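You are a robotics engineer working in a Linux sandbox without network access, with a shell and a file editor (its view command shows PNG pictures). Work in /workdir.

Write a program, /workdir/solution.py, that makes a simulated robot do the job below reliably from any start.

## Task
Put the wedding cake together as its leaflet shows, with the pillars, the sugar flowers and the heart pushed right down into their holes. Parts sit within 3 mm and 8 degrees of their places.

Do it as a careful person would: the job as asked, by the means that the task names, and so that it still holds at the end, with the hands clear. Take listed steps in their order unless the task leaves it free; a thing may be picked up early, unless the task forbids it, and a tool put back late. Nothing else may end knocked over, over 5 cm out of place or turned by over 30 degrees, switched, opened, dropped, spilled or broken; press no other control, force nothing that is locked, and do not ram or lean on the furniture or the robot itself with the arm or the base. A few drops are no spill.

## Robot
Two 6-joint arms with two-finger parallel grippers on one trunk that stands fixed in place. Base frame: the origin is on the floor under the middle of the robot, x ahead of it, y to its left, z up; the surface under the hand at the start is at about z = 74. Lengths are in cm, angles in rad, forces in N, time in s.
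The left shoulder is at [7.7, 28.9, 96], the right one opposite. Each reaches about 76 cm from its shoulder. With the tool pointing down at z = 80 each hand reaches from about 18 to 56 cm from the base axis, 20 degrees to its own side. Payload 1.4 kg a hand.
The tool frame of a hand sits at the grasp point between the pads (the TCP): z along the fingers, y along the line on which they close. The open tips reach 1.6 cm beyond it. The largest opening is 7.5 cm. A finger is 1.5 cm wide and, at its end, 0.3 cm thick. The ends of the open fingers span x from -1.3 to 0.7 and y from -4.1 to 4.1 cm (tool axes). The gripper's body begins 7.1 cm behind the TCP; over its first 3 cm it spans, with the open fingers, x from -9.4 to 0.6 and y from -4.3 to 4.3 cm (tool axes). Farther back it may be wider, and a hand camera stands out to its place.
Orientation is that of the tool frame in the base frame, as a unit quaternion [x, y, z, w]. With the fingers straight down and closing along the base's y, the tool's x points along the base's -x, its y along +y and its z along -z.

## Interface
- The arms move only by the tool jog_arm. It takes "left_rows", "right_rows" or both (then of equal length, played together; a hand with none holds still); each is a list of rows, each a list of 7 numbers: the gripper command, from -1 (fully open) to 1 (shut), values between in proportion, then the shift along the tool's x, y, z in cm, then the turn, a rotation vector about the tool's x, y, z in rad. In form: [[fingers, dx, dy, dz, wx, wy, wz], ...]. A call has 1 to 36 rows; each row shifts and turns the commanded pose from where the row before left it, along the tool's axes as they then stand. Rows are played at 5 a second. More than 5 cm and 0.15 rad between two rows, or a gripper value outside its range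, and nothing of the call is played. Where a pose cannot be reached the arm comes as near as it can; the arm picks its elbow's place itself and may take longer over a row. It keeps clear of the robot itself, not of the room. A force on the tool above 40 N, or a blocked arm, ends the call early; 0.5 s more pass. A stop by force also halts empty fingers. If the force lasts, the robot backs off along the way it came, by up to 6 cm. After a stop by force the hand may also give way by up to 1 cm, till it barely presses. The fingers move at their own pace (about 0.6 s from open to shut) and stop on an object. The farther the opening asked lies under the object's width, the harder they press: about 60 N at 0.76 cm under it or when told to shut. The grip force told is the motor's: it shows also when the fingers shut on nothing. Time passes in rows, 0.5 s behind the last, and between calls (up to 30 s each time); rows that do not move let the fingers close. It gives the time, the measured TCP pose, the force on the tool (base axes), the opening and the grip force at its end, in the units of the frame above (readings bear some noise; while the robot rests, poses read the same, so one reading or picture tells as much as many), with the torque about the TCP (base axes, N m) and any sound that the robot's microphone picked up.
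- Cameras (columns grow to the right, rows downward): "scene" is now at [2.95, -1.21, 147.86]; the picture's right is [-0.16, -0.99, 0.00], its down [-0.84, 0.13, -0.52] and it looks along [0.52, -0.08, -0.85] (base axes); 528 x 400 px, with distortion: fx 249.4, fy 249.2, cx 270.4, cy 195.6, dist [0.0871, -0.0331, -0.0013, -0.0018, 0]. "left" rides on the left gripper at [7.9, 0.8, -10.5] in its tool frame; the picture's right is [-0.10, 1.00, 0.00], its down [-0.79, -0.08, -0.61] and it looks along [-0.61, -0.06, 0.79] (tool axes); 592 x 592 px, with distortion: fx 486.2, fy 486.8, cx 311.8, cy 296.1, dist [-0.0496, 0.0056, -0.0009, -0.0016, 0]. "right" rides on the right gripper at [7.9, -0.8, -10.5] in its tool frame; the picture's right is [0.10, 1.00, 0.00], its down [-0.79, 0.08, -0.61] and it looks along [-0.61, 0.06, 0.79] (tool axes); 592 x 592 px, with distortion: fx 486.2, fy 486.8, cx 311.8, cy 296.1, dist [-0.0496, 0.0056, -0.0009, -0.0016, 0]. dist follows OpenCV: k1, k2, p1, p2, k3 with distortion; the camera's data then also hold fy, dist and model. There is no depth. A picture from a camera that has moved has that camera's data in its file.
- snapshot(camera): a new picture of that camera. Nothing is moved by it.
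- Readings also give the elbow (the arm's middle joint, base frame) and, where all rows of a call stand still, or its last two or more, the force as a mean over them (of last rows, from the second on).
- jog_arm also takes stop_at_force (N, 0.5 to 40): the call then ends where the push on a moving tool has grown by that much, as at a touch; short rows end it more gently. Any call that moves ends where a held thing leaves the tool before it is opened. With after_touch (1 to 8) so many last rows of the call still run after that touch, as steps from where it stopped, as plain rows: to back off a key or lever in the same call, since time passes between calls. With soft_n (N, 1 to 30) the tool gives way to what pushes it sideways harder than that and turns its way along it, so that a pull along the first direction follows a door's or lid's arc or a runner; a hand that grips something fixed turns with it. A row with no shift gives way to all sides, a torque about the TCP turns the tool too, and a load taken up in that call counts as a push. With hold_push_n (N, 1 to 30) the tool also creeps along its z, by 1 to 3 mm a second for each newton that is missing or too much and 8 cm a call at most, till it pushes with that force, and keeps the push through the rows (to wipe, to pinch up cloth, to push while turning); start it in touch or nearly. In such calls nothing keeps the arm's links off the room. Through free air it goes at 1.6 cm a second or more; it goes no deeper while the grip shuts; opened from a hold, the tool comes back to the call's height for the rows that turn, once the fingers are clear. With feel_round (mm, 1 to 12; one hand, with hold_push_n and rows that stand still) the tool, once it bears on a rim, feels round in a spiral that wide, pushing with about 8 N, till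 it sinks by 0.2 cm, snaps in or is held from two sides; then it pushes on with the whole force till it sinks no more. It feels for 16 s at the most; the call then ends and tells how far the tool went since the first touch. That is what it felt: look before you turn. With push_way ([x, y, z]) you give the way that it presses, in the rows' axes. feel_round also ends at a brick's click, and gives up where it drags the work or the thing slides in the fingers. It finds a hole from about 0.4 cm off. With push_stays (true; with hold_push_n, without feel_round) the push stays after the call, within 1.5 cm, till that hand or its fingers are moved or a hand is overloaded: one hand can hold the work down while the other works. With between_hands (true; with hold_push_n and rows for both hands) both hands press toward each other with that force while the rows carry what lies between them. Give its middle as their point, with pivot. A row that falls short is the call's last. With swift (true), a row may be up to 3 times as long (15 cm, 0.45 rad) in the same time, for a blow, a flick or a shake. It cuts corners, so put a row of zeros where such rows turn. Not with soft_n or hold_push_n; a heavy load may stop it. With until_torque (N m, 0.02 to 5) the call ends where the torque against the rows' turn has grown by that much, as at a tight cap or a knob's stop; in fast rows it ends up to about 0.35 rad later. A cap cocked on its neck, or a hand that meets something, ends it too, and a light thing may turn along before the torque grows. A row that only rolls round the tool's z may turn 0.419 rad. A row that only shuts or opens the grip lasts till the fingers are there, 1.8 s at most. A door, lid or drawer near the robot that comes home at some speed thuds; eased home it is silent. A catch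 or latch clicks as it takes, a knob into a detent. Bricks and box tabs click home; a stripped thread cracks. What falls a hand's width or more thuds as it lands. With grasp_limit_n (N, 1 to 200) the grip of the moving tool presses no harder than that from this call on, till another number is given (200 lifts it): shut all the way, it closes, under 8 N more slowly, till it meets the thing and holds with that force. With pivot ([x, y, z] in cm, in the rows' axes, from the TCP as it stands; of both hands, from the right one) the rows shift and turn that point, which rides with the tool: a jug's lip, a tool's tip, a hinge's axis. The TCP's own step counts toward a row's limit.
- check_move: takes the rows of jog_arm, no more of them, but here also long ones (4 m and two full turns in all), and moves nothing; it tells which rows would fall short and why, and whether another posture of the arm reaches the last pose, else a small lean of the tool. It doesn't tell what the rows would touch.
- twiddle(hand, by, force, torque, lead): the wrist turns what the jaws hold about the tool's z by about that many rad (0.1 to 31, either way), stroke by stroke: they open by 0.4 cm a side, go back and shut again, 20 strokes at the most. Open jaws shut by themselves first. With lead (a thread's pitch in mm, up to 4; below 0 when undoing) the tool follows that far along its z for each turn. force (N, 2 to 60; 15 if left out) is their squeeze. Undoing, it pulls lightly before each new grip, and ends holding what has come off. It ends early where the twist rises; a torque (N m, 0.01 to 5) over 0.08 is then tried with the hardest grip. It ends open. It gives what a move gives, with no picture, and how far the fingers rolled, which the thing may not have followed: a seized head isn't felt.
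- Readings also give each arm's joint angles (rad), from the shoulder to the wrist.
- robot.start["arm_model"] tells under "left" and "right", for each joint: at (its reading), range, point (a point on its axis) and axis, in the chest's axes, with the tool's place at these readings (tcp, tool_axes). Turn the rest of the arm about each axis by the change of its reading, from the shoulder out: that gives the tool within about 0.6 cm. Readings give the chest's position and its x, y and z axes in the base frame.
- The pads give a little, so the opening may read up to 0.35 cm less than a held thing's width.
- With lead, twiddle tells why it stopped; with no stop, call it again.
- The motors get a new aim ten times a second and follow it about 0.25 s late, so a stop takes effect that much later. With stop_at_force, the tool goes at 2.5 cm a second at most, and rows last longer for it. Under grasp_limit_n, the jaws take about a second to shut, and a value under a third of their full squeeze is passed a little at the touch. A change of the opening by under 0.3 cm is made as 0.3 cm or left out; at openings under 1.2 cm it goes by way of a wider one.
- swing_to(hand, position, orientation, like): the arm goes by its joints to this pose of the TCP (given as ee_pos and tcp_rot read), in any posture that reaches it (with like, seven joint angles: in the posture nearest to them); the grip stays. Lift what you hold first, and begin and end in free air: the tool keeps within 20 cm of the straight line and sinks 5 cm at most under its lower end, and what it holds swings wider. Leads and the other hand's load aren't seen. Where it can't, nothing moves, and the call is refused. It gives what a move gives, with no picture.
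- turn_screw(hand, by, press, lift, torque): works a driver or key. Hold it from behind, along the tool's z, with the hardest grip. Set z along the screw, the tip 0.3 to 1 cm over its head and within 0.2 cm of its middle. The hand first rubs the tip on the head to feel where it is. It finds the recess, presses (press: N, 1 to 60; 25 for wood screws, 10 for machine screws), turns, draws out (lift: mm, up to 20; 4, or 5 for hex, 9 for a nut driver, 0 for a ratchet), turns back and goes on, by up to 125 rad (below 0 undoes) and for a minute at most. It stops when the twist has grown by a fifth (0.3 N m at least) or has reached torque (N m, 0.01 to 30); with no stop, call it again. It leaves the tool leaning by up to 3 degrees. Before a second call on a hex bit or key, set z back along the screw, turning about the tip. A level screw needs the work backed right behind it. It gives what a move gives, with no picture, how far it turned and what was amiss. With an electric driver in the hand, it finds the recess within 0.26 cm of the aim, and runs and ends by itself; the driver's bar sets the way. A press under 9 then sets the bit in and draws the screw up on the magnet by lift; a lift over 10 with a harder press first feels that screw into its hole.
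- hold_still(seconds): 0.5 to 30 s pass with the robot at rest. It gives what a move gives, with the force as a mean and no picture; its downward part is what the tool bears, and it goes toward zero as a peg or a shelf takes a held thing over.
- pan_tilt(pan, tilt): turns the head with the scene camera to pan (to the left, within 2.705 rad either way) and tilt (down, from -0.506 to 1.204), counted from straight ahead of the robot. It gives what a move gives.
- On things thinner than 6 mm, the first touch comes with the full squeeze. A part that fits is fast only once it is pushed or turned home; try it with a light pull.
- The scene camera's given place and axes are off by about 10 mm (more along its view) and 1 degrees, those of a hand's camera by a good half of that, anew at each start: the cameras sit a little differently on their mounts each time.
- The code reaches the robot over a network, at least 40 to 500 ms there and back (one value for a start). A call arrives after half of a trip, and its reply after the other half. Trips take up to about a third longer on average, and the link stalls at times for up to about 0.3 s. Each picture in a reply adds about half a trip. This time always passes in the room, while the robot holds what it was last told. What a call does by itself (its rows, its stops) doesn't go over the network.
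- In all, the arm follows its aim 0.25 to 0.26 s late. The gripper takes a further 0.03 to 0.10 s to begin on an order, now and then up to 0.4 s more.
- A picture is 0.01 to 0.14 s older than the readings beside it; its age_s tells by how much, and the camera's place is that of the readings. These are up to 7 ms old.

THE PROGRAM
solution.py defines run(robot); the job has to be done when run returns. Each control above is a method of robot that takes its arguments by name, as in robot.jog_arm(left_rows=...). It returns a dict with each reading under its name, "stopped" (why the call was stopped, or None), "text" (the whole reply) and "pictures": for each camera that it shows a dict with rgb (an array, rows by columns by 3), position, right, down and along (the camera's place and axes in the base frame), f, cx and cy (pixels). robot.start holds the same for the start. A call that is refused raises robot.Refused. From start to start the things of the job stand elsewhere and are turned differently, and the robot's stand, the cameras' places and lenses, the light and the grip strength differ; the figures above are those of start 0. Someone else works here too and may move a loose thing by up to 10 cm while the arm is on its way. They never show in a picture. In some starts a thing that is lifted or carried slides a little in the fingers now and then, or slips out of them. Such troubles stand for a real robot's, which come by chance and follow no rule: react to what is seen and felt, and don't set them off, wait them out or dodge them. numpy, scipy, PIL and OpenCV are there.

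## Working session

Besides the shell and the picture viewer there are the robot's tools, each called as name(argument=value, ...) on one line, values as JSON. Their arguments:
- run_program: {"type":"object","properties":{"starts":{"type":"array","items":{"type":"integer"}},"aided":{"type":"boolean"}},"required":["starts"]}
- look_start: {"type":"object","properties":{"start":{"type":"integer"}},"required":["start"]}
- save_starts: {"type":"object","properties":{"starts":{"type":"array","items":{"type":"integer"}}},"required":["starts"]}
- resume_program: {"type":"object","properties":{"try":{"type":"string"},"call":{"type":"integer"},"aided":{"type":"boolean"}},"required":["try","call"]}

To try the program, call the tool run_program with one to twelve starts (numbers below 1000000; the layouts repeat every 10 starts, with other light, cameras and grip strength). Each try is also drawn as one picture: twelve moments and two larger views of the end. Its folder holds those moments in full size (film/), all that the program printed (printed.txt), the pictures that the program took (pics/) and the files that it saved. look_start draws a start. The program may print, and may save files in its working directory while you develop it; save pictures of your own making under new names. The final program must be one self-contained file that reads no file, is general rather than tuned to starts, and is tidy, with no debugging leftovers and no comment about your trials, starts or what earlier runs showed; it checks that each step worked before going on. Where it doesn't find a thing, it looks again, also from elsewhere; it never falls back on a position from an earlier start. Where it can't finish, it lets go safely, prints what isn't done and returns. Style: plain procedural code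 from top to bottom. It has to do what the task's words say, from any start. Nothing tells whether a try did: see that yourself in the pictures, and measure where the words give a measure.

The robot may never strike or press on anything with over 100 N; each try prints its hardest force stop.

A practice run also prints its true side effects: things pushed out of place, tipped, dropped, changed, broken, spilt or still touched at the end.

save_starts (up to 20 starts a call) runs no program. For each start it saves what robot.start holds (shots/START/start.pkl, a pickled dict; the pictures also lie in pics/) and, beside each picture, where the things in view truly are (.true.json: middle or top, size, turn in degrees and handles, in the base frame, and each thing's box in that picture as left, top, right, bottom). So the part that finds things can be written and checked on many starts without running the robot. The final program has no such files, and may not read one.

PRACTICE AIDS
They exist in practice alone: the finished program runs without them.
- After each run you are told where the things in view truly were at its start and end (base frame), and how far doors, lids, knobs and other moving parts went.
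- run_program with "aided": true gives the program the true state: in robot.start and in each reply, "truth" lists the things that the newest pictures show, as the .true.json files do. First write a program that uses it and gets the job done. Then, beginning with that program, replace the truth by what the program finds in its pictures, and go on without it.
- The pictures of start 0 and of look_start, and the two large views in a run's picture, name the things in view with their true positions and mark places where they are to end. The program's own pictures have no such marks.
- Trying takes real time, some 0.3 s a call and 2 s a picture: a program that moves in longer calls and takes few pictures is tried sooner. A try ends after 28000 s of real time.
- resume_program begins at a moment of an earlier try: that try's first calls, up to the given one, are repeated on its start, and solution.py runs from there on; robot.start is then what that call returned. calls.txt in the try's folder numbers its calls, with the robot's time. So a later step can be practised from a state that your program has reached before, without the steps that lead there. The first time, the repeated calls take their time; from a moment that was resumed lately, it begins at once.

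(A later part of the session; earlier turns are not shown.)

```bash
cd /workdir; cat dev/c7_aim.py dev/c8_fetch.py dev/c85_seat.py dev/c9_run.py
```

```text
# ---------------------------------------------------------------- measuring a held part

def sample(view, points, picture=None):
    """A picture's values at base-frame points (rows, columns, 3)."""
    pixels = project(view, points).astype(np.float32)
    picture = view.rgb if picture is None else picture
    return cv2.remap(picture.astype(np.float32), pixels[..., 0], pixels[..., 1], cv2.INTER_LINEAR)


def find_hole(view, hole, width, reach):
    """Where, on its level, a dark round hole shows near the place where it is expected; None if it doesn't."""
    step = width / 30
    reach *= norm(hole - view.pos) / max(view.pos[2] - hole[2], 1.0)
    span = step * np.arange(-int(reach / step) - 26, int(reach / step) + 27)
    points = hole + np.stack([*np.meshgrid(span, span), np.zeros((len(span), len(span)))], -1)
    grey = sample(view, points).mean(2)
    radius = np.hypot(*np.mgrid[-24:25, -24:25])
    inside, outside = (np.float32(m / m.sum()) for m in (radius < 15, (radius > 15) & (radius < 23)))
    contrast = cv2.filter2D(np.log(grey + 10), -1, outside - inside)
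    rays = unit(points - view.pos)
    aside = norm(np.cross(rays, hole - view.pos)) * norm(hole - view.pos) / max(view.pos[2] - hole[2], 1.0) / reach
    best = np.unravel_index(np.where(aside < 1, contrast * (1 - 0.3 * aside ** 2), 0).argmax(), grey.shape)
    if contrast[best] < 0.25 or grey[norm(points - points[best]) < 0.6 * width].min() == 0:
        return None
    weight = np.maximum(contrast - 0.8 * contrast[best], 0) * (norm(points - points[best]) < width / 2)
    return (points * weight[..., None]).sum((0, 1)) / weight.sum()


def anchor(view, holes, width):
    """Shift the camera so that these holes are where the picture shows them. Tells whether any of them shows."""
    shifts = []
    for hole in holes:
        seen = find_hole(view, hole, width, 0.9) if view.pos[2] > hole[2] + 2.5 else None
        if seen is not None:
            ray = unit(seen - view.pos)
            shifts.append(hole - seen - ray * ((hole - seen) @ ray))
    if shifts:
        typical = min(shifts, key=lambda shift: norm(shifts - shift).sum() + 0.5 * norm(shift))
        view.pos = view.pos + np.mean([shift for shift in shifts if norm(shift - typical) < 0.25], 0)
    return bool(shifts)


def outline_of(view, foot, axis, profile):
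    """Pixels along the outline of a body of revolution, but for its top, and the outline's direction at each."""
    circles = np.vstack([ring(radius, np.arange(0, 360, 6)) + height * UP for height, radius in profile])
    pixels = project(view, foot + circles @ tipped_to(axis).T)
    starts = cv2.convexHull(np.float32(pixels), returnPoints=False)[:, 0]
    ends = np.roll(starts, -1)
    sides = pixels[ends] - pixels[starts]
    lengths = norm(sides) * (np.minimum(starts, ends) < len(pixels) - 60) * np.where(np.maximum(starts, ends) < 60, 1.7, 1)
    marks = np.linspace(0, lengths.sum(), 122)[1:-1]
    which = np.searchsorted(np.cumsum(lengths), marks)
    share = (np.cumsum(lengths)[which] - marks) / lengths[which]
    return pixels[ends[which]] - share[:, None] * sides[which], np.arctan2(*sides[which].T[::-1])


def trace(view, foot, axis, profile, reach, tilts):
    """Find such an outline near where it is expected: its shift across the line of sight, its axis, and how clear it is."""
    ray = unit(foot - view.pos)
    slack, centre = int(reach * view.matrix[0, 0] / norm(foot - view.pos)) + 2, project(view, foot)
    logs = cv2.GaussianBlur(np.log(view.rgb + np.float32(10)), (0, 0), 0.8)
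    down, right = np.gradient(logs, axis=(0, 1))
    edges = [np.pad(np.sqrt(norm(down * np.cos(angle) - right * np.sin(angle)).clip(0, 0.12)), 2 * slack + 1, constant_values=0.08)
             for angle in np.arange(8) * np.pi / 8]
    axes = rotation(np.outer(tilts, ray)) @ axis
    scores = np.zeros((len(axes), 2 * slack + 1, 2 * slack + 1))
    for score, trial in zip(scores, axes):
        pixels, angles = outline_of(view, foot, trial, profile)
        for (column, row), angle in zip(np.rint(pixels + slack + 1).clip(0, 593 + 2 * slack).astype(int), angles):
            score += edges[int(round(angle * 8 / np.pi)) % 8][row:row + len(score), column:column + len(score)] / len(pixels)
    steps = np.stack(np.meshgrid(*[np.arange(-slack, slack + 1)] * 2), -1)
    scores -= 0.015 * (norm(steps) / slack) ** 2 + 0.25 * np.asarray(tilts)[:, None, None] ** 2
    best = np.unravel_index(scores.argmax(), scores.shape)
    near = norm(steps - steps[best[1:]])
    weights = np.maximum(scores - scores[best] + 0.012, 0) * (near < 4)
    seen = unit(straighten(view, centre + (weights[..., None] * steps).sum((0, 1, 2)) / weights.sum())[0] @ view.rot.T)
    return view.pos + seen * norm(foot - view.pos) - foot, unit(weights.sum((1, 2)) @ axes), scores[best] - np.median(scores)


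# ---------------------------------------------------------------- fetching a part

ANY_LEANS = np.radians(np.arange(-170, 181, 10.0))
LYING = 1.2  # the tilt of a flower that rests on its head and the end of its stem


def forget(world, thing):
    world.things = [other for other in world.things if other is not thing]


def look_round(world, arm, target, distance, count, without=(), steepness=0.8):
    """Pictures of the target from sides that differ as much as they can."""
    park(world, other_arm(world, arm))
    q, rays, distances = viewpoints(world, arm, target, distance, distance + 12)
    scores = 2 * np.minimum(open_view(world, arm, target, rays, without), 0.8) - 0.07 * distances + 0.5 * ease_of(q) \
        - 2 * np.abs(rays[:, 2] + steepness) + 3
    views = []
    while len(views) < count:
        best = travel_to_best(world, arm, q, scores - 0.2 * norm(q - arm.q))
        if best is None:
            break
        views.append(look(world, arm))
        scores -= 3 * np.exp(-(norm(rays - rays[best]) / 0.55) ** 2)
    return views


def inspect(world, arm, thing):
    """Look closely at how a part lies. Gives it as it is now, or None if it isn't there."""
    arm.grip = -1.0
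    views = look_round(world, arm, middle_of(thing), 18 + 1.5 * thing.kind.spot[1], 3, [thing])
    forget(world, thing)
    seen = fit_thing(world, make_thing(thing.kind, thing.foot, thing.axis, thing.yaw), views, 2.0) if views else None
    for v in views: keep(v, 'inspect', thing=dev_thing(seen))  #D
    say('  inspect', arm.name, dev_thing(seen), 'was', middle_of(thing), dev_truth(world, seen))  #D
    if not seen or seen.quality < 0.3 or any(overlap(seen, other) for other in world.things):
        return None
    world.things.append(seen)
    return seen


def holds(arm):
    """Whether the fingers are stopped at about the width of their load."""
    return 0.62 * arm.load.kind.width - 0.25 < arm.gap < 1.15 * arm.load.kind.width + 0.3


def let_go(world, arm, extra=1.0):
    """Open the fingers a little and draw back along them."""
    arm.load, arm.weight = None, 0.0
    set_opening(world, arm, arm.gap + extra)
    slide(world, arm, arm.pos - 4.5 * arm.rot[:, 2], arm.rot, 0.35)


def grip(world, arm, thing, rot):
    """Take the part and lift it clear. Tells whether the hand holds it."""
    kind = thing.kind
    arm.grip = 1 - open_gap(kind) / 3.75
    if not travel(world, arm, joints_for(arm, grip_point(thing) - rot @ PINCH - 4.5 * rot[:, 2], rot)):
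        say('  no route')  #D
        return False
    for back in (2.0, 0.0):
        view = look(world, arm)
        shift, quality, _ = match(view, thing, 1.0)
        keep(view, 'last', thing=dev_thing(thing)); say('  last look', shift, quality, _)  #D
        if quality < 0.25 and back:
            return False
        thing.foot = thing.foot + shift * (quality > 0.25)
        slide(world, arm, grip_point(thing) - rot @ PINCH - back * rot[:, 2], rot, 0.25)
    nudge(world, arm, PINCH, grip_point(thing), 0.12, 0.15, 3)
    say('  at grip', arm.pos + arm.rot @ PINCH - grip_point(thing), arm.force)  #D
    set_opening(world, arm, 0, kind.squeeze)
    arm.load = Record(kind=kind, foot=(thing.foot - arm.pos) @ arm.rot * [1, 0, 1], axis=unit(thing.axis @ arm.rot * [1, 0, 1]))
    if holds(arm):
        slide(world, arm, arm.pos + lift_for(world, thing) * UP, arm.rot, 0.25)
    keep(look(world, arm), 'lifted'); say('  lifted gap', arm.gap, 'lean', np.arctan2(-arm.load.axis[0], -arm.load.axis[2]), 'pinch', arm.load.foot + kind.grip * arm.load.axis, dev_truth(world, thing))  #D
    if holds(arm):
        forget(world, thing)
        return True
    let_go(world, arm, open_gap(kind) - arm.gap)
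    return False


def free_spots(world, room):
    """Places on the table with so much room round them, spread over it."""
    points = grid_around(*world.cake[:2], 24, 55)[::3, ::3].reshape(-1, 3) + TABLE_Z * UP
    inside = np.array([cv2.pointPolygonTest(world.table, tuple(point[:2]), True) for point in points])
    solids = [(*solid[:-1], 999) for solid in solids_of(world)]
    spare = np.minimum(distance_to(solids, points + 200 * UP), inside - 1) - room
    scores = np.where(spare > 0, np.minimum(spare, 2.5) - 0.1 * norm(points[:, :2] - [32, 0]), -99)
    spots = []
    while len(spots) < 10 and scores.max() > -99:
        spots.append(points[scores.argmax()])
        scores[norm(points - spots[-1]) < 7] = -99
    return spots


def lay_down(world, arm, merits):
    """Put the held part on the table so that it can be taken in a better way. Gives it as it should lie."""
    load, kind = arm.load, arm.load.kind
    headings, leans = (a.ravel() for a in np.meshgrid(HEADINGS[::2], np.radians(np.arange(-50, 66, 5.0))))
    rots = leaning(headings, leans) if kind in (*FLOWERS, HEART) else standing(load, HEADINGS)
    axes = rots @ load.axis
    rest = {HEART.name: np.pi / 2}.get(kind.name, LYING * (kind in FLOWERS))
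    tilts = np.arccos(axes[:, 2].clip(-1, 1))
    points = np.vstack([points for _, points in kind.looks] + [0 * UP]) - kind.middle * UP
    heights = 0.15 - np.array([(points @ tipped_to(axis)[2]).min() for axis in axes])
    middle, options = load.foot + kind.middle * load.axis, []
    for spot in free_spots(world, kind.spot[1] + 1.8):
        pos = spot + heights[:, None] * UP - rots @ middle
        steps = ((0, 0, kind.width + 1.5), (3, 0, kind.width), (0, 4.5, kind.width + 1.5))
        scores = 0.3 * rate(world, arm, pos, rots, steps) - 3 * np.abs(tilts - rest + 0.1 * (kind in FLOWERS))
        scores[rate(world, arm, pos, rots, steps) < 0.8] = -99
        for _ in range(6 if rest else 1):
            best = scores.argmax()
            if scores[best] < -50:
                break
            way = unit(axes[best] * [1, 1, 0])
            thing = posed(make_thing(kind, spot), np.sin(rest) * way + np.cos(rest) * UP, np.arctan2(way[1], way[0]))
            thing.foot[2] += resting_height(world, thing) - middle_of(thing)[2]
            options.append((scores[best] + max(best_grasp(world, thing, merits).score, -2), thing, pos[best], rots[best]))
            scores[unit(axes * [1, 1, 0]) @ way > 0.8] = -99
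    if options:
        scores, things, pos, rots = zip(*options)
        best = travel_to_best(world, arm, joints_for(arm, np.array(pos) + 3 * UP, np.array(rots)), np.array(scores) - max(scores))
        if best is not None:
            slide(world, arm, pos[best] + 0.5 * UP, rots[best], 0.3)
            nudge(world, arm, 0 * UP, pos[best], 0.4, 0.12, 3)
            say('  lay down', dev_thing(things[best]), 'score', scores[best], 'tilt', np.degrees(np.arccos((rots[best] @ load.axis)[2])), 'n', len(options), arm.pos - pos[best])  #D
            let_go(world, arm, 1.5)
            world.things.append(things[best])
            return things[best]
    say('  NO LAY DOWN', len(options))  #D
    return None


def plan_fetch(world, things, merits):
    """The best grip on any of these parts: one that leads to the seat, or else one for laying it down anew."""
    plan = max((best_grasp(world, thing, merits) for thing in things), key=lambda plan: plan.score)
    plan.direct = plan.score > 0
    if not plan.direct:
        kind = things[0].kind
        slant = np.abs(ANY_LEANS - LYING * (kind in FLOWERS) - 0.15)
        slant = np.minimum(slant, np.abs(ANY_LEANS + LYING - 0.15))
        merit = 3 - 1.5 * np.maximum(slant - 0.65, 0)
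        other = max((best_grasp(world, thing, dict.fromkeys(HANDS, merit), ANY_LEANS) for thing in things), key=lambda plan: plan.score)
        if other.score > 0:
            other.direct = False
            return other
        plan.direct = True
    return plan


def fetch(world, seat):
    """Get a part for the seat into a hand that can put it there. Gives that arm, or None."""
    kind, merits = seat.kind, seat_merits(world, seat)
    say('FETCH', kind.name, seat.point, {h: m.round(1) for h, m in merits.items()})  #D
    for _ in range(9):
        things = [thing for thing in world.things if thing.kind is kind and not thing.seat]
        if not things:
            find_again(world, kind)
            continue
        plan = plan_fetch(world, things, merits)
        arm = plan.arm if plan.score > -4 else world.arms[HANDS[int(plan.thing.foot[1] < 0)]]
        thing = inspect(world, arm, plan.thing)
        if not thing:
            find_again(world, kind, middle_of(plan.thing))
            continue
        plan = plan_fetch(world, [thing], merits)
        say('  plan', plan.score, plan.direct, plan.score > -4 and plan.arm.name, 't', world.reply['time_s'])  #D
        if plan.score > -4 and park(world, other_arm(world, plan.arm)) and grip(world, plan.arm, thing, plan.rot):
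            if plan.direct:
                return plan.arm
            lay_down(world, plan.arm, merits)
    return None


# ---------------------------------------------------------------- putting a stem or a pillar into its hole

HOVER = 1.1


def tip_of(arm):
    return arm.pos + arm.rot @ arm.load.foot


def come_over(world, arm, seat, height):
    """Bring the held part upright over its seat. Tells whether it got there."""
    rots, scores = seat_postures(world, arm, arm.load, seat)
    park(world, other_arm(world, arm))
    best = travel_to_best(world, arm, joints_for(arm, seat.point + 2.2 * UP - rots @ arm.load.foot, rots), scores)
    say('  over', best is not None and (scores[best], np.degrees(seat.headings[best])), 't', world.reply['time_s'])  #D
    if best is None or not holds(arm):
        return False
    slide(world, arm, seat.point + height * UP - rots[best] @ arm.load.foot, rots[best], 0.3)
    return True


def watch(world, arm, target, known, without=(), steepness=0.45):
    """Bring the other hand's camera to where it best adds to what is known of a place."""
    watcher = other_arm(world, arm)
    watcher.grip = -1.0
    q, rays, distances = viewpoints(world, watcher, target, 18, 34)
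    doubt = np.einsum("ni,ij,nj->n", rays, known, rays) ** -0.5
    scores = 6 * np.minimum(open_view(world, watcher, target, rays, without), 0.45) - 0.07 * distances + 0.5 * ease_of(q) \
        - 3 * np.abs(rays[:, 2] + steepness) - np.log(doubt / doubt.min(initial=9))
    best = travel_to_best(world, watcher, q, scores)
    say('  watch', best is not None and (rays[best], distances[best], scores[best]), 't', world.reply['time_s'])  #D
    return best is not None


def blur(load, by):
    """The load's place has become less sure by so much."""
    load.known = np.linalg.inv(np.linalg.inv(load.known) + by ** 2 * np.eye(3))


def learn(arm, ways, amounts, errors):
    """Take in that the load's foot lies by these amounts farther along these directions than was thought."""
    ways = np.array(ways) / np.array(errors)[:, None]
    arm.load.known = arm.load.known + ways.T @ ways
    arm.load.foot = arm.load.foot + np.linalg.solve(arm.load.known, ways.T @ (np.array(amounts) / errors)) @ arm.rot


def sight_stem(world, arm, eye, seat, reach):
    """Measure the held stem against its hole in one picture. Tells whether both showed."""
    load, view = arm.load, look(world, eye)
    radius, length = load.kind.stem
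    foot, axis = tip_of(arm), arm.rot @ load.axis
    anchored = view.pos[2] > seat.point[2] + 2.5 and anchor(view, seat.point, seat.width, 1.0)
    (end, top), clarity = trace_stem(view, foot, axis, radius, length, reach, seat.point, seat.width)
    keep(view, 'stem', line=(end, top), guess=(foot, axis), hole=seat.point, radius=radius, length=length, reach=reach, width=seat.width)  #D
    if clarity > 0.11 and (anchored or reach > 0.9):
        ray = unit(end - view.pos)
        side = unit(np.cross(top - end, ray))
        ways = np.array([side, np.cross(ray, side)])
        learn(arm, ways, ways @ (end - foot), np.array([0.03, 0.07 + 2 * radius * ray[2] ** 4]) + 0.22 * (not anchored))
        load.axis = unit(axis - 0.8 * side * (side @ axis)) @ arm.rot
    say('    sight', eye.name[0], anchored, float(clarity), 'moved', end - foot, 'tip', tip_of(arm) - seat.point, 'axis', arm.rot @ load.axis)  #D
    return anchored and clarity > 0.11


def sinking_way(arm):
    """Where the load's foot goes for each cm that it rises when only the shoulder turns."""
    lever = levers(arm, arm.load.foot)[:, 1]
    return lever / lever[2]


def sink(world, arm, depth):
    """Lower the load by the shoulder alone, so that the other joints stay as they are."""
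    step = -depth / levers(arm, arm.load.foot)[2, 1]
    shares = np.append(np.linspace(0, 1, int(abs(depth) / 0.55) + 3)[1:], 1)
    steps = np.append(step * shares + FRICTION[1] * np.sign(step), step)
    play(world, arm, arm.q + steps[:, None] * np.eye(6)[1])


def stand_up(world, arm, point):
    """Turn the load upright with its foot at this point."""
    rot = tipped_to(arm.rot @ arm.load.axis).T @ arm.rot
    slide(world, arm, point - rot @ arm.load.foot, rot, 0.25)
    blur(arm.load, 0.15)


def aim_stem(world, arm, seat, aside, reach):
    """Hold the stem just above its hole, by both hands' cameras."""
    load, watcher = arm.load, other_arm(world, arm)
    for step in range(6):
        for moves in range(3):
            if not moves:
                sight_stem(world, arm, arm, seat, reach)
            if moves or not world.watching:
                world.watching = watch(world, arm, seat.point + 0.5 * UP, load.known)
            if world.watching:
                sight_stem(world, arm, watcher, seat, reach)
            if np.linalg.eigvalsh(load.known)[0] > 0.1 ** -2 or step > 1:
                break
        reach, height = 0.5, tip_of(arm)[2] - seat.point[2]
        goal = seat.point + aside + sinking_way(arm) * np.clip(height, HOVER - 0.3, HOVER + 0.3)
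        say('   aim', step, 'miss', tip_of(arm) - goal, 'doubt', np.linalg.eigvalsh(load.known)[0] ** -.5)  #D
        if step < 2 and (arm.rot @ load.axis)[2] < np.cos(0.06):
            stand_up(world, arm, goal)
        elif norm(tip_of(arm) - goal) < 0.3 * load.kind.capture + 0.03:
            break
        else:
            nudge(world, arm, load.foot, seat.point + aside + sinking_way(arm) * HOVER, 0.05, 0.25, 3)
            blur(load, 0.05)


def enter(world, arm, seat):
    """Get the held stem a little way into its hole. Tells whether it is in."""
    arm.load.known, world.watching = np.eye(3), False
    probe = 1.2 + arm.load.kind.stem[0]
    for attempt in range(8):
        aside = ring(arm.load.kind.capture * (attempt > 1) * 0.7 * attempt ** 0.5, [137.5 * attempt])[0]
        aim_stem(world, arm, seat, aside, 0.5 if attempt else 1.0)
        sink(world, arm, tip_of(arm)[2] - seat.point[2] + 0.55)
        say('  sunk', tip_of(arm) - seat.point)  #D
        slide(world, arm, seat.point + aside - probe * UP - arm.rot @ arm.load.foot, arm.rot, 0.15)
        height = tip_of(arm)[2] - seat.point[2]
        say('  TAP', attempt, tip_of(arm) - seat.point, 'IN' if height < -0.5 * probe else 'out', arm.gap, arm.force, 't', world.reply['time_s'])  #D
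        if not holds(arm):
            return False
        if height < -0.5 * probe:
            return True
        slide(world, arm, seat.point + 1.5 * UP - arm.rot @ arm.load.foot, arm.rot, 0.2)
        blur(arm.load, 0.2)
        world.watching = attempt % 2 == 0
    return False


def seat_stem(world, arm, seat):
    kind, watcher = seat.kind, other_arm(world, arm)
    if not come_over(world, arm, seat, 1.7) or not enter(world, arm, seat):
        return False
    thing = make_thing(kind, seat.point - kind.depth * UP)
    rot = arm.rot
    for share in (1.0, 1.0 + 0.8 / kind.depth):
        slide(world, arm, seat.point - share * kind.depth * UP - rot @ arm.load.foot, rot, 0.15)
        keep(look(world, watcher), 'push'); say('  push', tip_of(arm) - thing.foot, arm.force, arm.gap, dev_truth(world, thing))  #D
    let_go(world, arm)
    keep(look(world, arm), 'left'); keep(look(world, watcher), 'left'); say('  left', dev_truth(world, thing))  #D
    thing.seat = seat
    world.things.append(thing)
    return True


# ---------------------------------------------------------------- the job

def make_seat(kind, point, width=0.6, headings=HEADINGS):
    return Record(kind=kind, point=point, width=width, headings=headings, done=False)


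def seats_of(world):
    """The places of all parts, in the leaflet's order and from far to near."""
    holes, middle = cake_holes(world.cake), np.array([*world.cake[:2], 0])
    seats = [make_seat(LARGE_ROSE, holes[9])]
    seats += [make_seat(PILLAR, hole, 1.7) for hole in holes[6:9]]
    seats += [make_seat(COLLAR, hole + 5.5 * UP, 1.05) for hole in holes[6:9]]
    seats += [make_seat(ROSE, hole) for hole in holes[[0, 5, 1, 4, 2, 3]]]
    return seats


def place(world, seat):
    arm = fetch(world, seat)
    return arm is not None and seat_stem(world, arm, seat)


def run(robot):
    world = Record(robot=robot, arms={hand: make_arm(robot.start, hand) for hand in HANDS}, things=[], fixtures={},
                   random=np.random.default_rng(0))
    take_readings(world, robot.start)
    get_ready(world)
    survey(world)
```

```bash
cd /workdir; cat dev/c55_see.py dev/c6_start.py
```

```text
# ---------------------------------------------------------------- seeing the parts

# Each colour as log(red / green) and log(blue / green), counted from the table's own.
PALETTE = np.array([(GREEN, 0, 0), (BLUE, 0, 0.2), (LEAF, -0.13, -0.45), (WHITE, 0.13, 0.04), (WHITE, 0.21, -0.01),
                    (WOOD, 0.28, -0.15), (WOOD, 0.38, -0.28), (YELLOW, 0.11, -0.3), (YELLOW, 0.25, -0.55),
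                    (YELLOW, 0.5, -0.9), (PINK, 0.47, 0.12), (PINK, 0.68, 0.28), (RED, 1.2, 0.15)], np.float32)


def own_hand(view):
    """Where the hand hides the camera's picture."""
    mask = np.zeros(view.rgb.shape[:2], np.uint8)
    finger = np.array([(x, view.gap / 2 + y, z + 0.3) for z, r, xs in FINGER
                       for x in (xs[0] - r, xs[-1] + r) for y in (0, 2 * r)])
    palm = np.array([(x, y, z) for x in (-9.4, 0.6) for y in (-7, 0, 7) for z in (-9, -6.4)])
    for points in (finger, finger * [1, -1, 1], palm):
        cv2.fillConvexPoly(mask, cv2.convexHull(np.int32(project(view, view.tool_pos + points @ view.tool_rot.T))), 1)
    return cv2.dilate(mask, np.ones((5, 5), np.uint8)) > 0


def table_colour(views, cake):
    points = np.vstack([ring(radius, np.arange(90, 225, 3.0)) for radius in (13.5, 15, 16.5)]) + [*cake[:2], TABLE_Z]
    values = np.vstack([sample(view, points[None], view.rgb * ~own_hand(view)[..., None])[0] for view in views])
    return np.median(np.log(values[values.min(1) > 20] + 4), axis=0)


def colours(view):
    """Each pixel's colour; 0 where the hand is in the way."""
    if view.colours is None:
        logs = np.log(cv2.GaussianBlur(view.rgb, (0, 0), 0.7) + np.float32(4)) - np.float32(view.arm.table_colour)
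        red, green, blue = logs[..., :1], logs[..., 1:2], logs[..., 2:]
        unlike = (red - green - PALETTE[:, 1]) ** 2 + (blue - green - PALETTE[:, 2]) ** 2
        unlike[(red[..., 0] > 0.42) | (view.rgb[..., 0] > 248), :3] = 9
        view.colours = PALETTE[unlike.argmin(-1), 0].astype(np.uint16)
        view.colours[logs.max(-1) < -1.8] = DARK
        view.colours[own_hand(view)] = 0
    return view.colours


def match(view, thing, reach=0.0):
    """Slide the thing's drawn outline over the picture: the shift across the line of sight, quality and share seen."""
    middle, frame = middle_of(thing), frame_of(thing)
    depth = (middle - view.pos) @ view.rot[:, 2]
    centre = project(view, middle)
    if depth < 6 or np.abs(centre - 296).max() > 300:
        return np.zeros(3), 0.0, 0.0
    scale = min(1.0, 4.0 * depth / view.matrix[0, 0] * (2 + 7 / thing.kind.spot[1]))
    per_cm = scale * view.matrix[0, 0] / depth
    pieces = [(colour, thing.foot + points @ frame.T) for colour, points in thing.kind.looks]
    pieces.sort(key=lambda piece: -norm(piece[1].mean(0) - view.pos))
    outlines = [scale * project(view, points) for _, points in pieces]
    rim, slack = int((0.3 + 0.12 * thing.kind.spot[1]) * per_cm) + 1, int(reach * per_cm)
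    corner = np.vstack(outlines).min(0) - rim - 1
    size = np.int32(np.minimum(np.vstack(outlines).max(0) - corner + rim + 2, 500))
    drawn = np.zeros(size[::-1], np.uint8)
    for number, outline in enumerate(outlines, 1):
        cv2.fillConvexPoly(drawn, cv2.convexHull(np.int32(8 * (outline - corner))), number, shift=3)
    seen = cv2.warpAffine(colours(view), np.column_stack([scale * np.eye(2), slack - corner]),
                          tuple(size + 2 * slack), flags=cv2.INTER_NEAREST)
    score, shown, whole = 0, 0, 1e-6
    for number, (colour, _) in enumerate(pieces, 1):
        inside = (drawn == number).astype(np.float32)
        around = cv2.dilate(inside, cv2.getStructuringElement(cv2.MORPH_ELLIPSE, (2 * rim + 1,) * 2))
        around *= drawn == 0 if (drawn[around > inside] == 0).any() else drawn != number
        if inside.any() and around.any():
            pattern = np.float32((inside / inside.sum() - around / around.sum()) * np.sqrt(inside.sum()))
            signs = np.float32(np.select([seen & colour > 0, (seen == 0) | (seen == LEAF)], [1, 0], -1))
            score += cv2.matchTemplate(signs, pattern, cv2.TM_CCORR) if slack else np.array([[(signs * pattern).sum()]])
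            shown += (np.abs(pattern) * (seen[slack:slack + size[1], slack:slack + size[0]] > 0)).sum()
            whole += np.abs(pattern).sum()
    if shown < 0.3 * whole:
        return np.zeros(3), 0.0, 0.0
    steps = np.moveaxis(np.mgrid[-slack:slack + 1, -slack:slack + 1][::-1], 0, -1)
    score = score / shown - 0.06 * (norm(steps) / max(slack, 1)) ** 2
    best = np.unravel_index(score.argmax(), score.shape)
    weight = np.maximum(score - score[best] + 0.04, 0) * (norm(steps - steps[best]) < 0.3 * per_cm)
    ray = unit(straighten(view, centre + (steps * weight[..., None]).sum((0, 1)) / weight.sum() / scale)[0] @ view.rot.T)
    return view.pos + ray * ((middle - view.pos) @ ray) - middle, float(score[best]), float(shown / whole)


def support_at(world, point):
    """The height of what lies under a point."""
    return max([TABLE_Z] + [solid[-1] for solids in world.fixtures.values() for solid in solids
                            if solid[-1] < point[2] and distance_to([solid], point * [1, 1, 0] + (solid[-1] - 0.1) * UP) < 0])


def resting_height(world, thing):
    """Where the thing's middle is if it rests on what is under it, or stands in its holder."""
    kind, support = thing.kind, support_at(world, middle_of(thing) + 0.5 * UP)
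    if thing.axis[2] > 0.95:
        sunk = {PILLAR.name: 2.9, COLLAR.name: 0, TOP_TIER.name: 0, MIDDLE_TIER.name: 0}.get(kind.name, kind.depth)
        return support + kind.middle - sunk * (support > 76.5)
    points = np.vstack([points for _, points in kind.looks]) - kind.middle * UP
    return support - (points @ frame_of(thing)[2]).min()


def centre_on(world, thing, views, reach, trust):
    """Shift the thing to where the views show it. `trust` is how much its resting height counts against a view."""
    shifts, qualities, shares = map(np.array, zip(*[match(view, thing, reach) for view in views]))
    weights = shares ** 2 * np.maximum(qualities, 0) ** 3
    rise = resting_height(world, thing) - middle_of(thing)[2]
    rays = unit([middle_of(thing) - view.pos for view in views])
    across = np.eye(3) - rays[:, :, None] * rays[:, None, :]
    level = np.outer(UP, UP) * trust * (weights.max() + 1e-3) / (1 + (rise / 0.8) ** 4)
    move = np.zeros(3)
    for _ in range(3):
        fair = weights / (1 + (norm(apply(across, shifts - move)) / 0.5) ** 2)
        move = np.linalg.solve((fair[:, None, None] * across).sum(0) + level + 1e-3 * np.eye(3), fair @ shifts + level @ UP * rise)
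    thing.foot = thing.foot + move
    doubts = np.minimum(norm(apply(across, shifts - move)) ** 2, 1) * 0.3
    weights = shares ** 2 * np.maximum(qualities, 0.25)
    thing.quality = weights @ (qualities - doubts) / (weights.sum() + 0.1)
    return shares > 0


def posed(thing, axis, yaw):
    """The thing turned about its middle."""
    return make_thing(thing.kind, middle_of(thing) - thing.kind.middle * unit(axis), axis, yaw)


def agreement(thing, views, shifts):
    """How well the thing fits the views as it is, each view with its own small error."""
    fits = np.array([match(view, make_thing(thing.kind, thing.foot + shift, thing.axis, thing.yaw))[1:]
                     for view, shift in zip(views, shifts)])
    weights = fits[:, 1] ** 2 * (np.maximum(fits[:, 0], 0) + 0.2)
    return weights @ fits[:, 0] / (weights.sum() + 0.15)


def poses_of(kind):
    """The ways (axis, yaw) in which a part can rest, in groups of about the same height, and a doubt for each."""
    around = ring(1, np.arange(0, 360, 20))
    if kind in FLOWERS:
        tilted = [(np.sin(tilt) * way + np.cos(tilt) * UP, 0) for tilt in np.radians([69, 92, 120, 148]) for way in around]
        return [([(UP, 0)], 0.0), ([(-UP, 0)] + tilted, 0.05)]
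    if kind is HEART:
        return [([(UP, yaw) for yaw in HEADINGS[:18:2]], 0.0), ([(way, np.arctan2(way[1], way[0])) for way in around], 0.2)]
    if kind is PILLAR:
        return [([(UP, 0)], 0.0), ([(way, 0) for way in around], 0.1)]
    return [([(UP, 0)], 0.0)]


def fit_thing(world, rough, views, reach):
    """The pose, near this one, in which the part best fits the views."""
    kind, best = rough.kind, rough
    views = [view for view, shown in zip(views, centre_on(world, rough, views, reach, 0.05)) if shown]
    if rough.quality < 0.12:
        return rough
    views = sorted(views, key=lambda view: -np.prod(match(view, rough, 0.6)[1:]))[:5]
    ray, rough.quality = middle_of(rough) - views[0].pos, 0.0
    for poses, doubt in poses_of(kind):
        thing = posed(rough, *poses[0])
        rise = resting_height(world, thing) - middle_of(thing)[2]
        if abs(rise) > 2.6:
            continue
        thing.foot += ray * rise / ray[2]
        centre_on(world, thing, views, 0.7, 2.0)
        for step in (0, 0.2, 0.1, 0.05) * (len(poses) > 1):
            if step and kind is HEART and thing.axis[2] > 0.9:
                poses = [(UP, thing.yaw + way) for way in (0, -step, step)]
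            elif step:
                ways = ring(step, np.arange(0, 360, 60 if kind in FLOWERS else 90)) @ tipped_to(thing.axis).T
                poses = [(thing.axis + way * [1, 1, kind in FLOWERS], thing.yaw) for way in (0 * UP, *ways)
                         if thing.axis[2] + way[2] < 0.45]
            shifts = [match(view, thing, 0.5)[0] for view in views]
            thing = max((posed(thing, *pose) for pose in poses), key=lambda trial: agreement(trial, views, shifts))
        centre_on(world, thing, views, 0.6, 2.0)
        thing.quality -= doubt
        best = max(best, thing, key=lambda thing: thing.quality)
    return best


def top_view(views, grid, z, colour):
    """The share of the views that show this colour at each grid point on the level z."""
    hits, count = 0, 0.6
    for view in views:
        points = grid + z * UP
        pixels = np.float32(project(view, points))
        seen = cv2.remap(colours(view), pixels[..., 0], pixels[..., 1], cv2.INTER_NEAREST)
        weight = (seen > 0) * np.maximum(unit(view.pos - points)[..., 2], 0) ** 2
        hits, count = hits + weight * (seen & colour > 0), count + weight
    return np.float32(hits / count)


def grid_around(x, y, length, width):
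    """Points 0.4 apart; rows run along x and columns along y."""
    xs, ys = np.meshgrid(np.arange(x - length, x + length, 0.4), np.arange(y - width, y + width, 0.4), indexing="ij")
    return np.stack([xs, ys, 0 * xs], -1)


def stands_out(picture, length, width, rounding, rim, yaw=0.0):
    """How much more of the picture lies in a rounded box than in a rim around it, at each grid point."""
    half = 0.4 * np.ceil((np.hypot(length, width) + rounding + rim) / 0.4)
    beside = distance_to([(0, 0, yaw, length, width, rounding, 999)], grid_around(0, 0, half + 0.2, half + 0.2) + [0.2, 0.2, 200])
    inside, around = beside < 0, (beside > 0.3) & (beside < rim)
    return cv2.filter2D(picture, -1, np.float32(inside / inside.sum() - around / around.sum()), borderType=cv2.BORDER_CONSTANT)


def find_box(picture, grid, length, width, yaws):
    """The x, y and yaw of the box with these half sides that stands out best in a top view."""
    scores = np.array([stands_out(picture, length, width, 0, 2.5, yaw) for yaw in yaws])
    best, row, column = np.unravel_index(scores.argmax(), scores.shape)
    return (*grid[row, column, :2], yaws[best])


def find_fixtures(world, views):
    """The flower block, the pillar rack and the leaflet, which leans back from its foot."""
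    grid = grid_around(*world.cake[:2], 25, 62)
    for name, colour, length, width, top in (("block", BLUE, 8.5, 10.5, 77.2), ("rack", WOOD, 9.0, 3.0, 77.4)):
        picture = np.minimum(top_view(views, grid, TABLE_Z, colour), top_view(views, grid, top, colour))
        world.fixtures[name] = [(*find_box(picture, grid, length, width, np.arange(-1.56, 1.57, 0.06)), length, width, 0, top)]
    paper = top_view(views, grid, TABLE_Z, WHITE | WOOD) - top_view(views, grid, TABLE_Z, GREEN | BLUE)
    paper[norm(grid[..., :2] - world.cake[:2]) < 13] = -0.5
    x, y, yaw = find_box(paper[50:-8], grid[50:], 3.0, 21.0, np.arange(-0.36, 0.37, 0.04))
    world.fixtures["leaflet"] = [(x + (back + 7) * np.cos(yaw), y + (back + 7) * np.sin(yaw), yaw, 10, 22.3, 0, top)
                                 for back, top in ((0, 77), (1.4, 80), (2.9, 84), (4.8, 89), (7.3, 95), (10, 102))]
    world.fixtures["unknown"] = [(45, 0, 0, 30, 70, 0, 87)]


def overlap(a, b):
    """Whether two things would take the same room."""
    reach = [thing.kind.spot[1] for thing in (a, b)]
    offset = middle_of(a) - middle_of(b)
    return norm(offset[:2]) < 0.75 * sum(reach) and abs(offset[2]) < 1.5 + sum(reach)


def find_parts(world, views, grid, kinds=KINDS):
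    """Add the loose parts that the views show within the grid, as many of each kind as are missing."""
    fixtures = [solid for solids in world.fixtures.values() for solid in solids]
    on_table = cv2.blur(top_view(views, grid, TABLE_Z, GREEN | BLUE), (25, 25)) > 0.12
    found = []
    for kind in kinds:
        missing = kind.count - sum(thing.kind is kind for thing in world.things)
        colour, radius, levels = kind.spot
        if not missing:
            continue
        scores = np.array([stands_out(top_view(views, grid, z, colour), 0, 0, radius, 1 + radius / 4)
                           * on_table * (distance_to(fixtures, grid + z * UP) > 0) for z in levels])
        guesses = []
        if kind is PILLAR:
            x, y, yaw = world.fixtures["rack"][0][:3]
            guesses = [np.array([x + slot * np.cos(yaw), y + slot * np.sin(yaw), levels[-1]]) for slot in (-6, 0, 6)]
        while len(guesses) < missing + 3 + 4 * (colour & YELLOW > 0) and scores.max() > 0.12:
            level, row, column = np.unravel_index(scores.argmax(), scores.shape)
            scores[:, norm(grid - grid[row, column]) < 1.6 * radius + 0.3] = 0
            guesses.append(grid[row, column] + levels[level] * UP)
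        for middle in guesses:
            thing = make_thing(kind, middle - kind.middle * UP)
            if not any(overlap(thing, other) for other in world.things):
                found.append(fit_thing(world, thing, views, 1.2))
    for thing in sorted(found, key=lambda thing: -thing.quality):
        if thing.quality > 0.3 and not any(overlap(thing, other) for other in world.things) \
                and sum(other.kind is thing.kind for other in world.things) < thing.kind.count:
            world.things.append(thing)
    return found


# ---------------------------------------------------------------- getting ready

def cake_in(view):
    """The bottom tier's x, y and yaw from its three pillar holes; None if the picture doesn't show them."""
    _, places, widths = holes_on_level(view, CAKE_TOP)
    for trio in combinations(places[np.abs(np.log(widths / 1.7)) < 0.35], 3):
        spokes = (trio - np.mean(trio, 0)) @ [1, 1j, 0]
        phase = np.mean(spokes ** 3) / 4.6 ** 3
        if np.abs(spokes ** 3 / 4.6 ** 3 - phase).max() < 0.45 and 0.6 < abs(phase) < 1.6:
            return np.array([*np.mean(trio, 0)[:2], np.angle(phase) / 3])
    return None


def look_down(world, target, distance):
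    """A picture of the target from as nearly above as the nearer arm can take it; None if it can't get there."""
    arm = world.arms[HANDS[int(target[1] < 0)]]
    park(world, other_arm(world, arm))
    q, rays, distances = viewpoints(world, arm, np.array(target), 0.85 * distance, 1.4 * distance, (-0.2, -0.1))
    scores = -2 * rays[:, 2] - np.abs(np.log(distances / distance)) + ease_of(q) - 0.2 * norm(q[:, 4:])
    return None if travel_to_best(world, arm, q, scores) is None else look(world, arm)


def search_cake(world):
    for x, y in ((48, 0), (38, -1), (58, 0), (48, 20), (48, -20), (35, 25), (35, -25), (58, 25), (58, -25)):
        view = look_down(world, (x, y, CAKE_TOP), 38)
        cake = view and cake_in(view)
        if cake is not None:
            return cake
    return None


def sight_cake(world, arm, count=12):
    """Take pictures of the bottom tier from postures that differ as much as they can."""
    middle, random = np.array([*world.cake[:2], CAKE_TOP]), world.random.uniform
    facing = np.arctan2(*(middle - arm.base)[1::-1])
    rots = leaning(facing + random(-0.9, 0.9, 1500), random(-0.2, 0.8, 1500), random(-0.8, 0.8, 1500))
    rays = apply(rots @ arm.cam_rot, unit(random([-0.1, -0.25, 1], [0.1, -0.08, 1], (1500, 3))))
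    q = joints_for(arm, middle - rays * random(21, 33, (1500, 1)) - rots @ arm.cam_pos, rots)
    q = q[(clearance(world, arm, q) > 2) & (joint_room(q) > 0.15) & (np.nan_to_num(q[:, 2]) > 0.4) & (rays[:, 2] < -0.55)]
    chosen, views = [0] * (len(q) > 0), []
    while 0 < len(chosen) < count:
        chosen.append(norm(q[:, None] - q[chosen]).min(1).argmax())
    while chosen:
        nearest = min(chosen, key=lambda i: norm(q[i] - arm.q))
        chosen.remove(nearest)
        if travel(world, arm, q[nearest]):
            views.append(look(world, arm))
            add_sight(world, views[-1], 4.5)
    if views:
        arm.tips, arm.table_colour = find_fingertips(views), table_colour(views, world.cake)


def get_ready(world):
    """Find the bottom tier and calibrate both arms on it. Tells whether that worked."""
    world.fixtures["unknown"] = [(45, 0, 0, 25, 70, 0, 88), (67, 0, 0, 20, 70, 0, 101)]
    for arm in world.arms.values():
        take_over(world, arm)
    for arm in world.arms.values():
        park(world, arm)
    for _ in range(3):
        world.cake = world.cake_guess = search_cake(world)
        if world.cake is None:
            continue
        world.fixtures["unknown"][1] = (world.cake[0] + 28, 0, 0, 20, 70, 0, 101)
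        for arm in world.arms.values():
            arm.sights = []
            park(world, other_arm(world, arm))
            sight_cake(world, arm)
        if min(len(arm.sights) for arm in world.arms.values()) >= 8 and calibrate(world) < 5:
            world.fixtures["cake"] = [(*world.cake, 0, 0, 9.9, CAKE_TOP), (*world.cake, 0, 0, 12, 75.2)]
            return True
    return False


def scan(world, places, distance):
    views = [look_down(world, (x, y, TABLE_Z + 2), distance) for x, y in places]
    return [view for view in views if view]


def sweep(world, xs, ys, distance):
    """Pictures of the table on both sides of the cake, row by row."""
    return scan(world, [world.cake[:2] + [x, side * y] for side in (-1, 1) for row, y in enumerate(ys)
                        for x in xs[::(-1) ** row]], distance)


def survey(world):
    """Find the table's extent, the fixtures and the parts."""
    views = sweep(world, (-13, 5), (9, 22, 36, 48), 38)
    find_fixtures(world, views)
    views += sweep(world, (-16, -3, 9), (15, 31, 47), 32)
    grid = grid_around(*world.cake[:2], 25, 62)
    world.table = cv2.convexHull(np.float32(grid[cv2.blur(top_view(views, grid, TABLE_Z, GREEN), (7, 7)) > 0.7][:, :2]))
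    del world.fixtures["unknown"]
    find_parts(world, views, grid)


def find_again(world, kind, near=None):
    """Search for parts of a kind: round the place where one was last seen, then all over the table."""
    if near is not None:
        places = np.maximum(near[:2] + ring(7, (45, 135, 225, 315))[:, :2], [22, -99])
        find_parts(world, scan(world, places, 32), grid_around(*near[:2], 16, 16))
    if sum(thing.kind is kind for thing in world.things) < kind.count:
        shift = world.random.uniform(-3, 3)
        views = sweep(world, np.array([-16, -3, 10]) + shift, np.array([5, 17, 29, 41, 53]) + shift, 32)
        find_parts(world, views, grid_around(*world.cake[:2], 25, 62))
```

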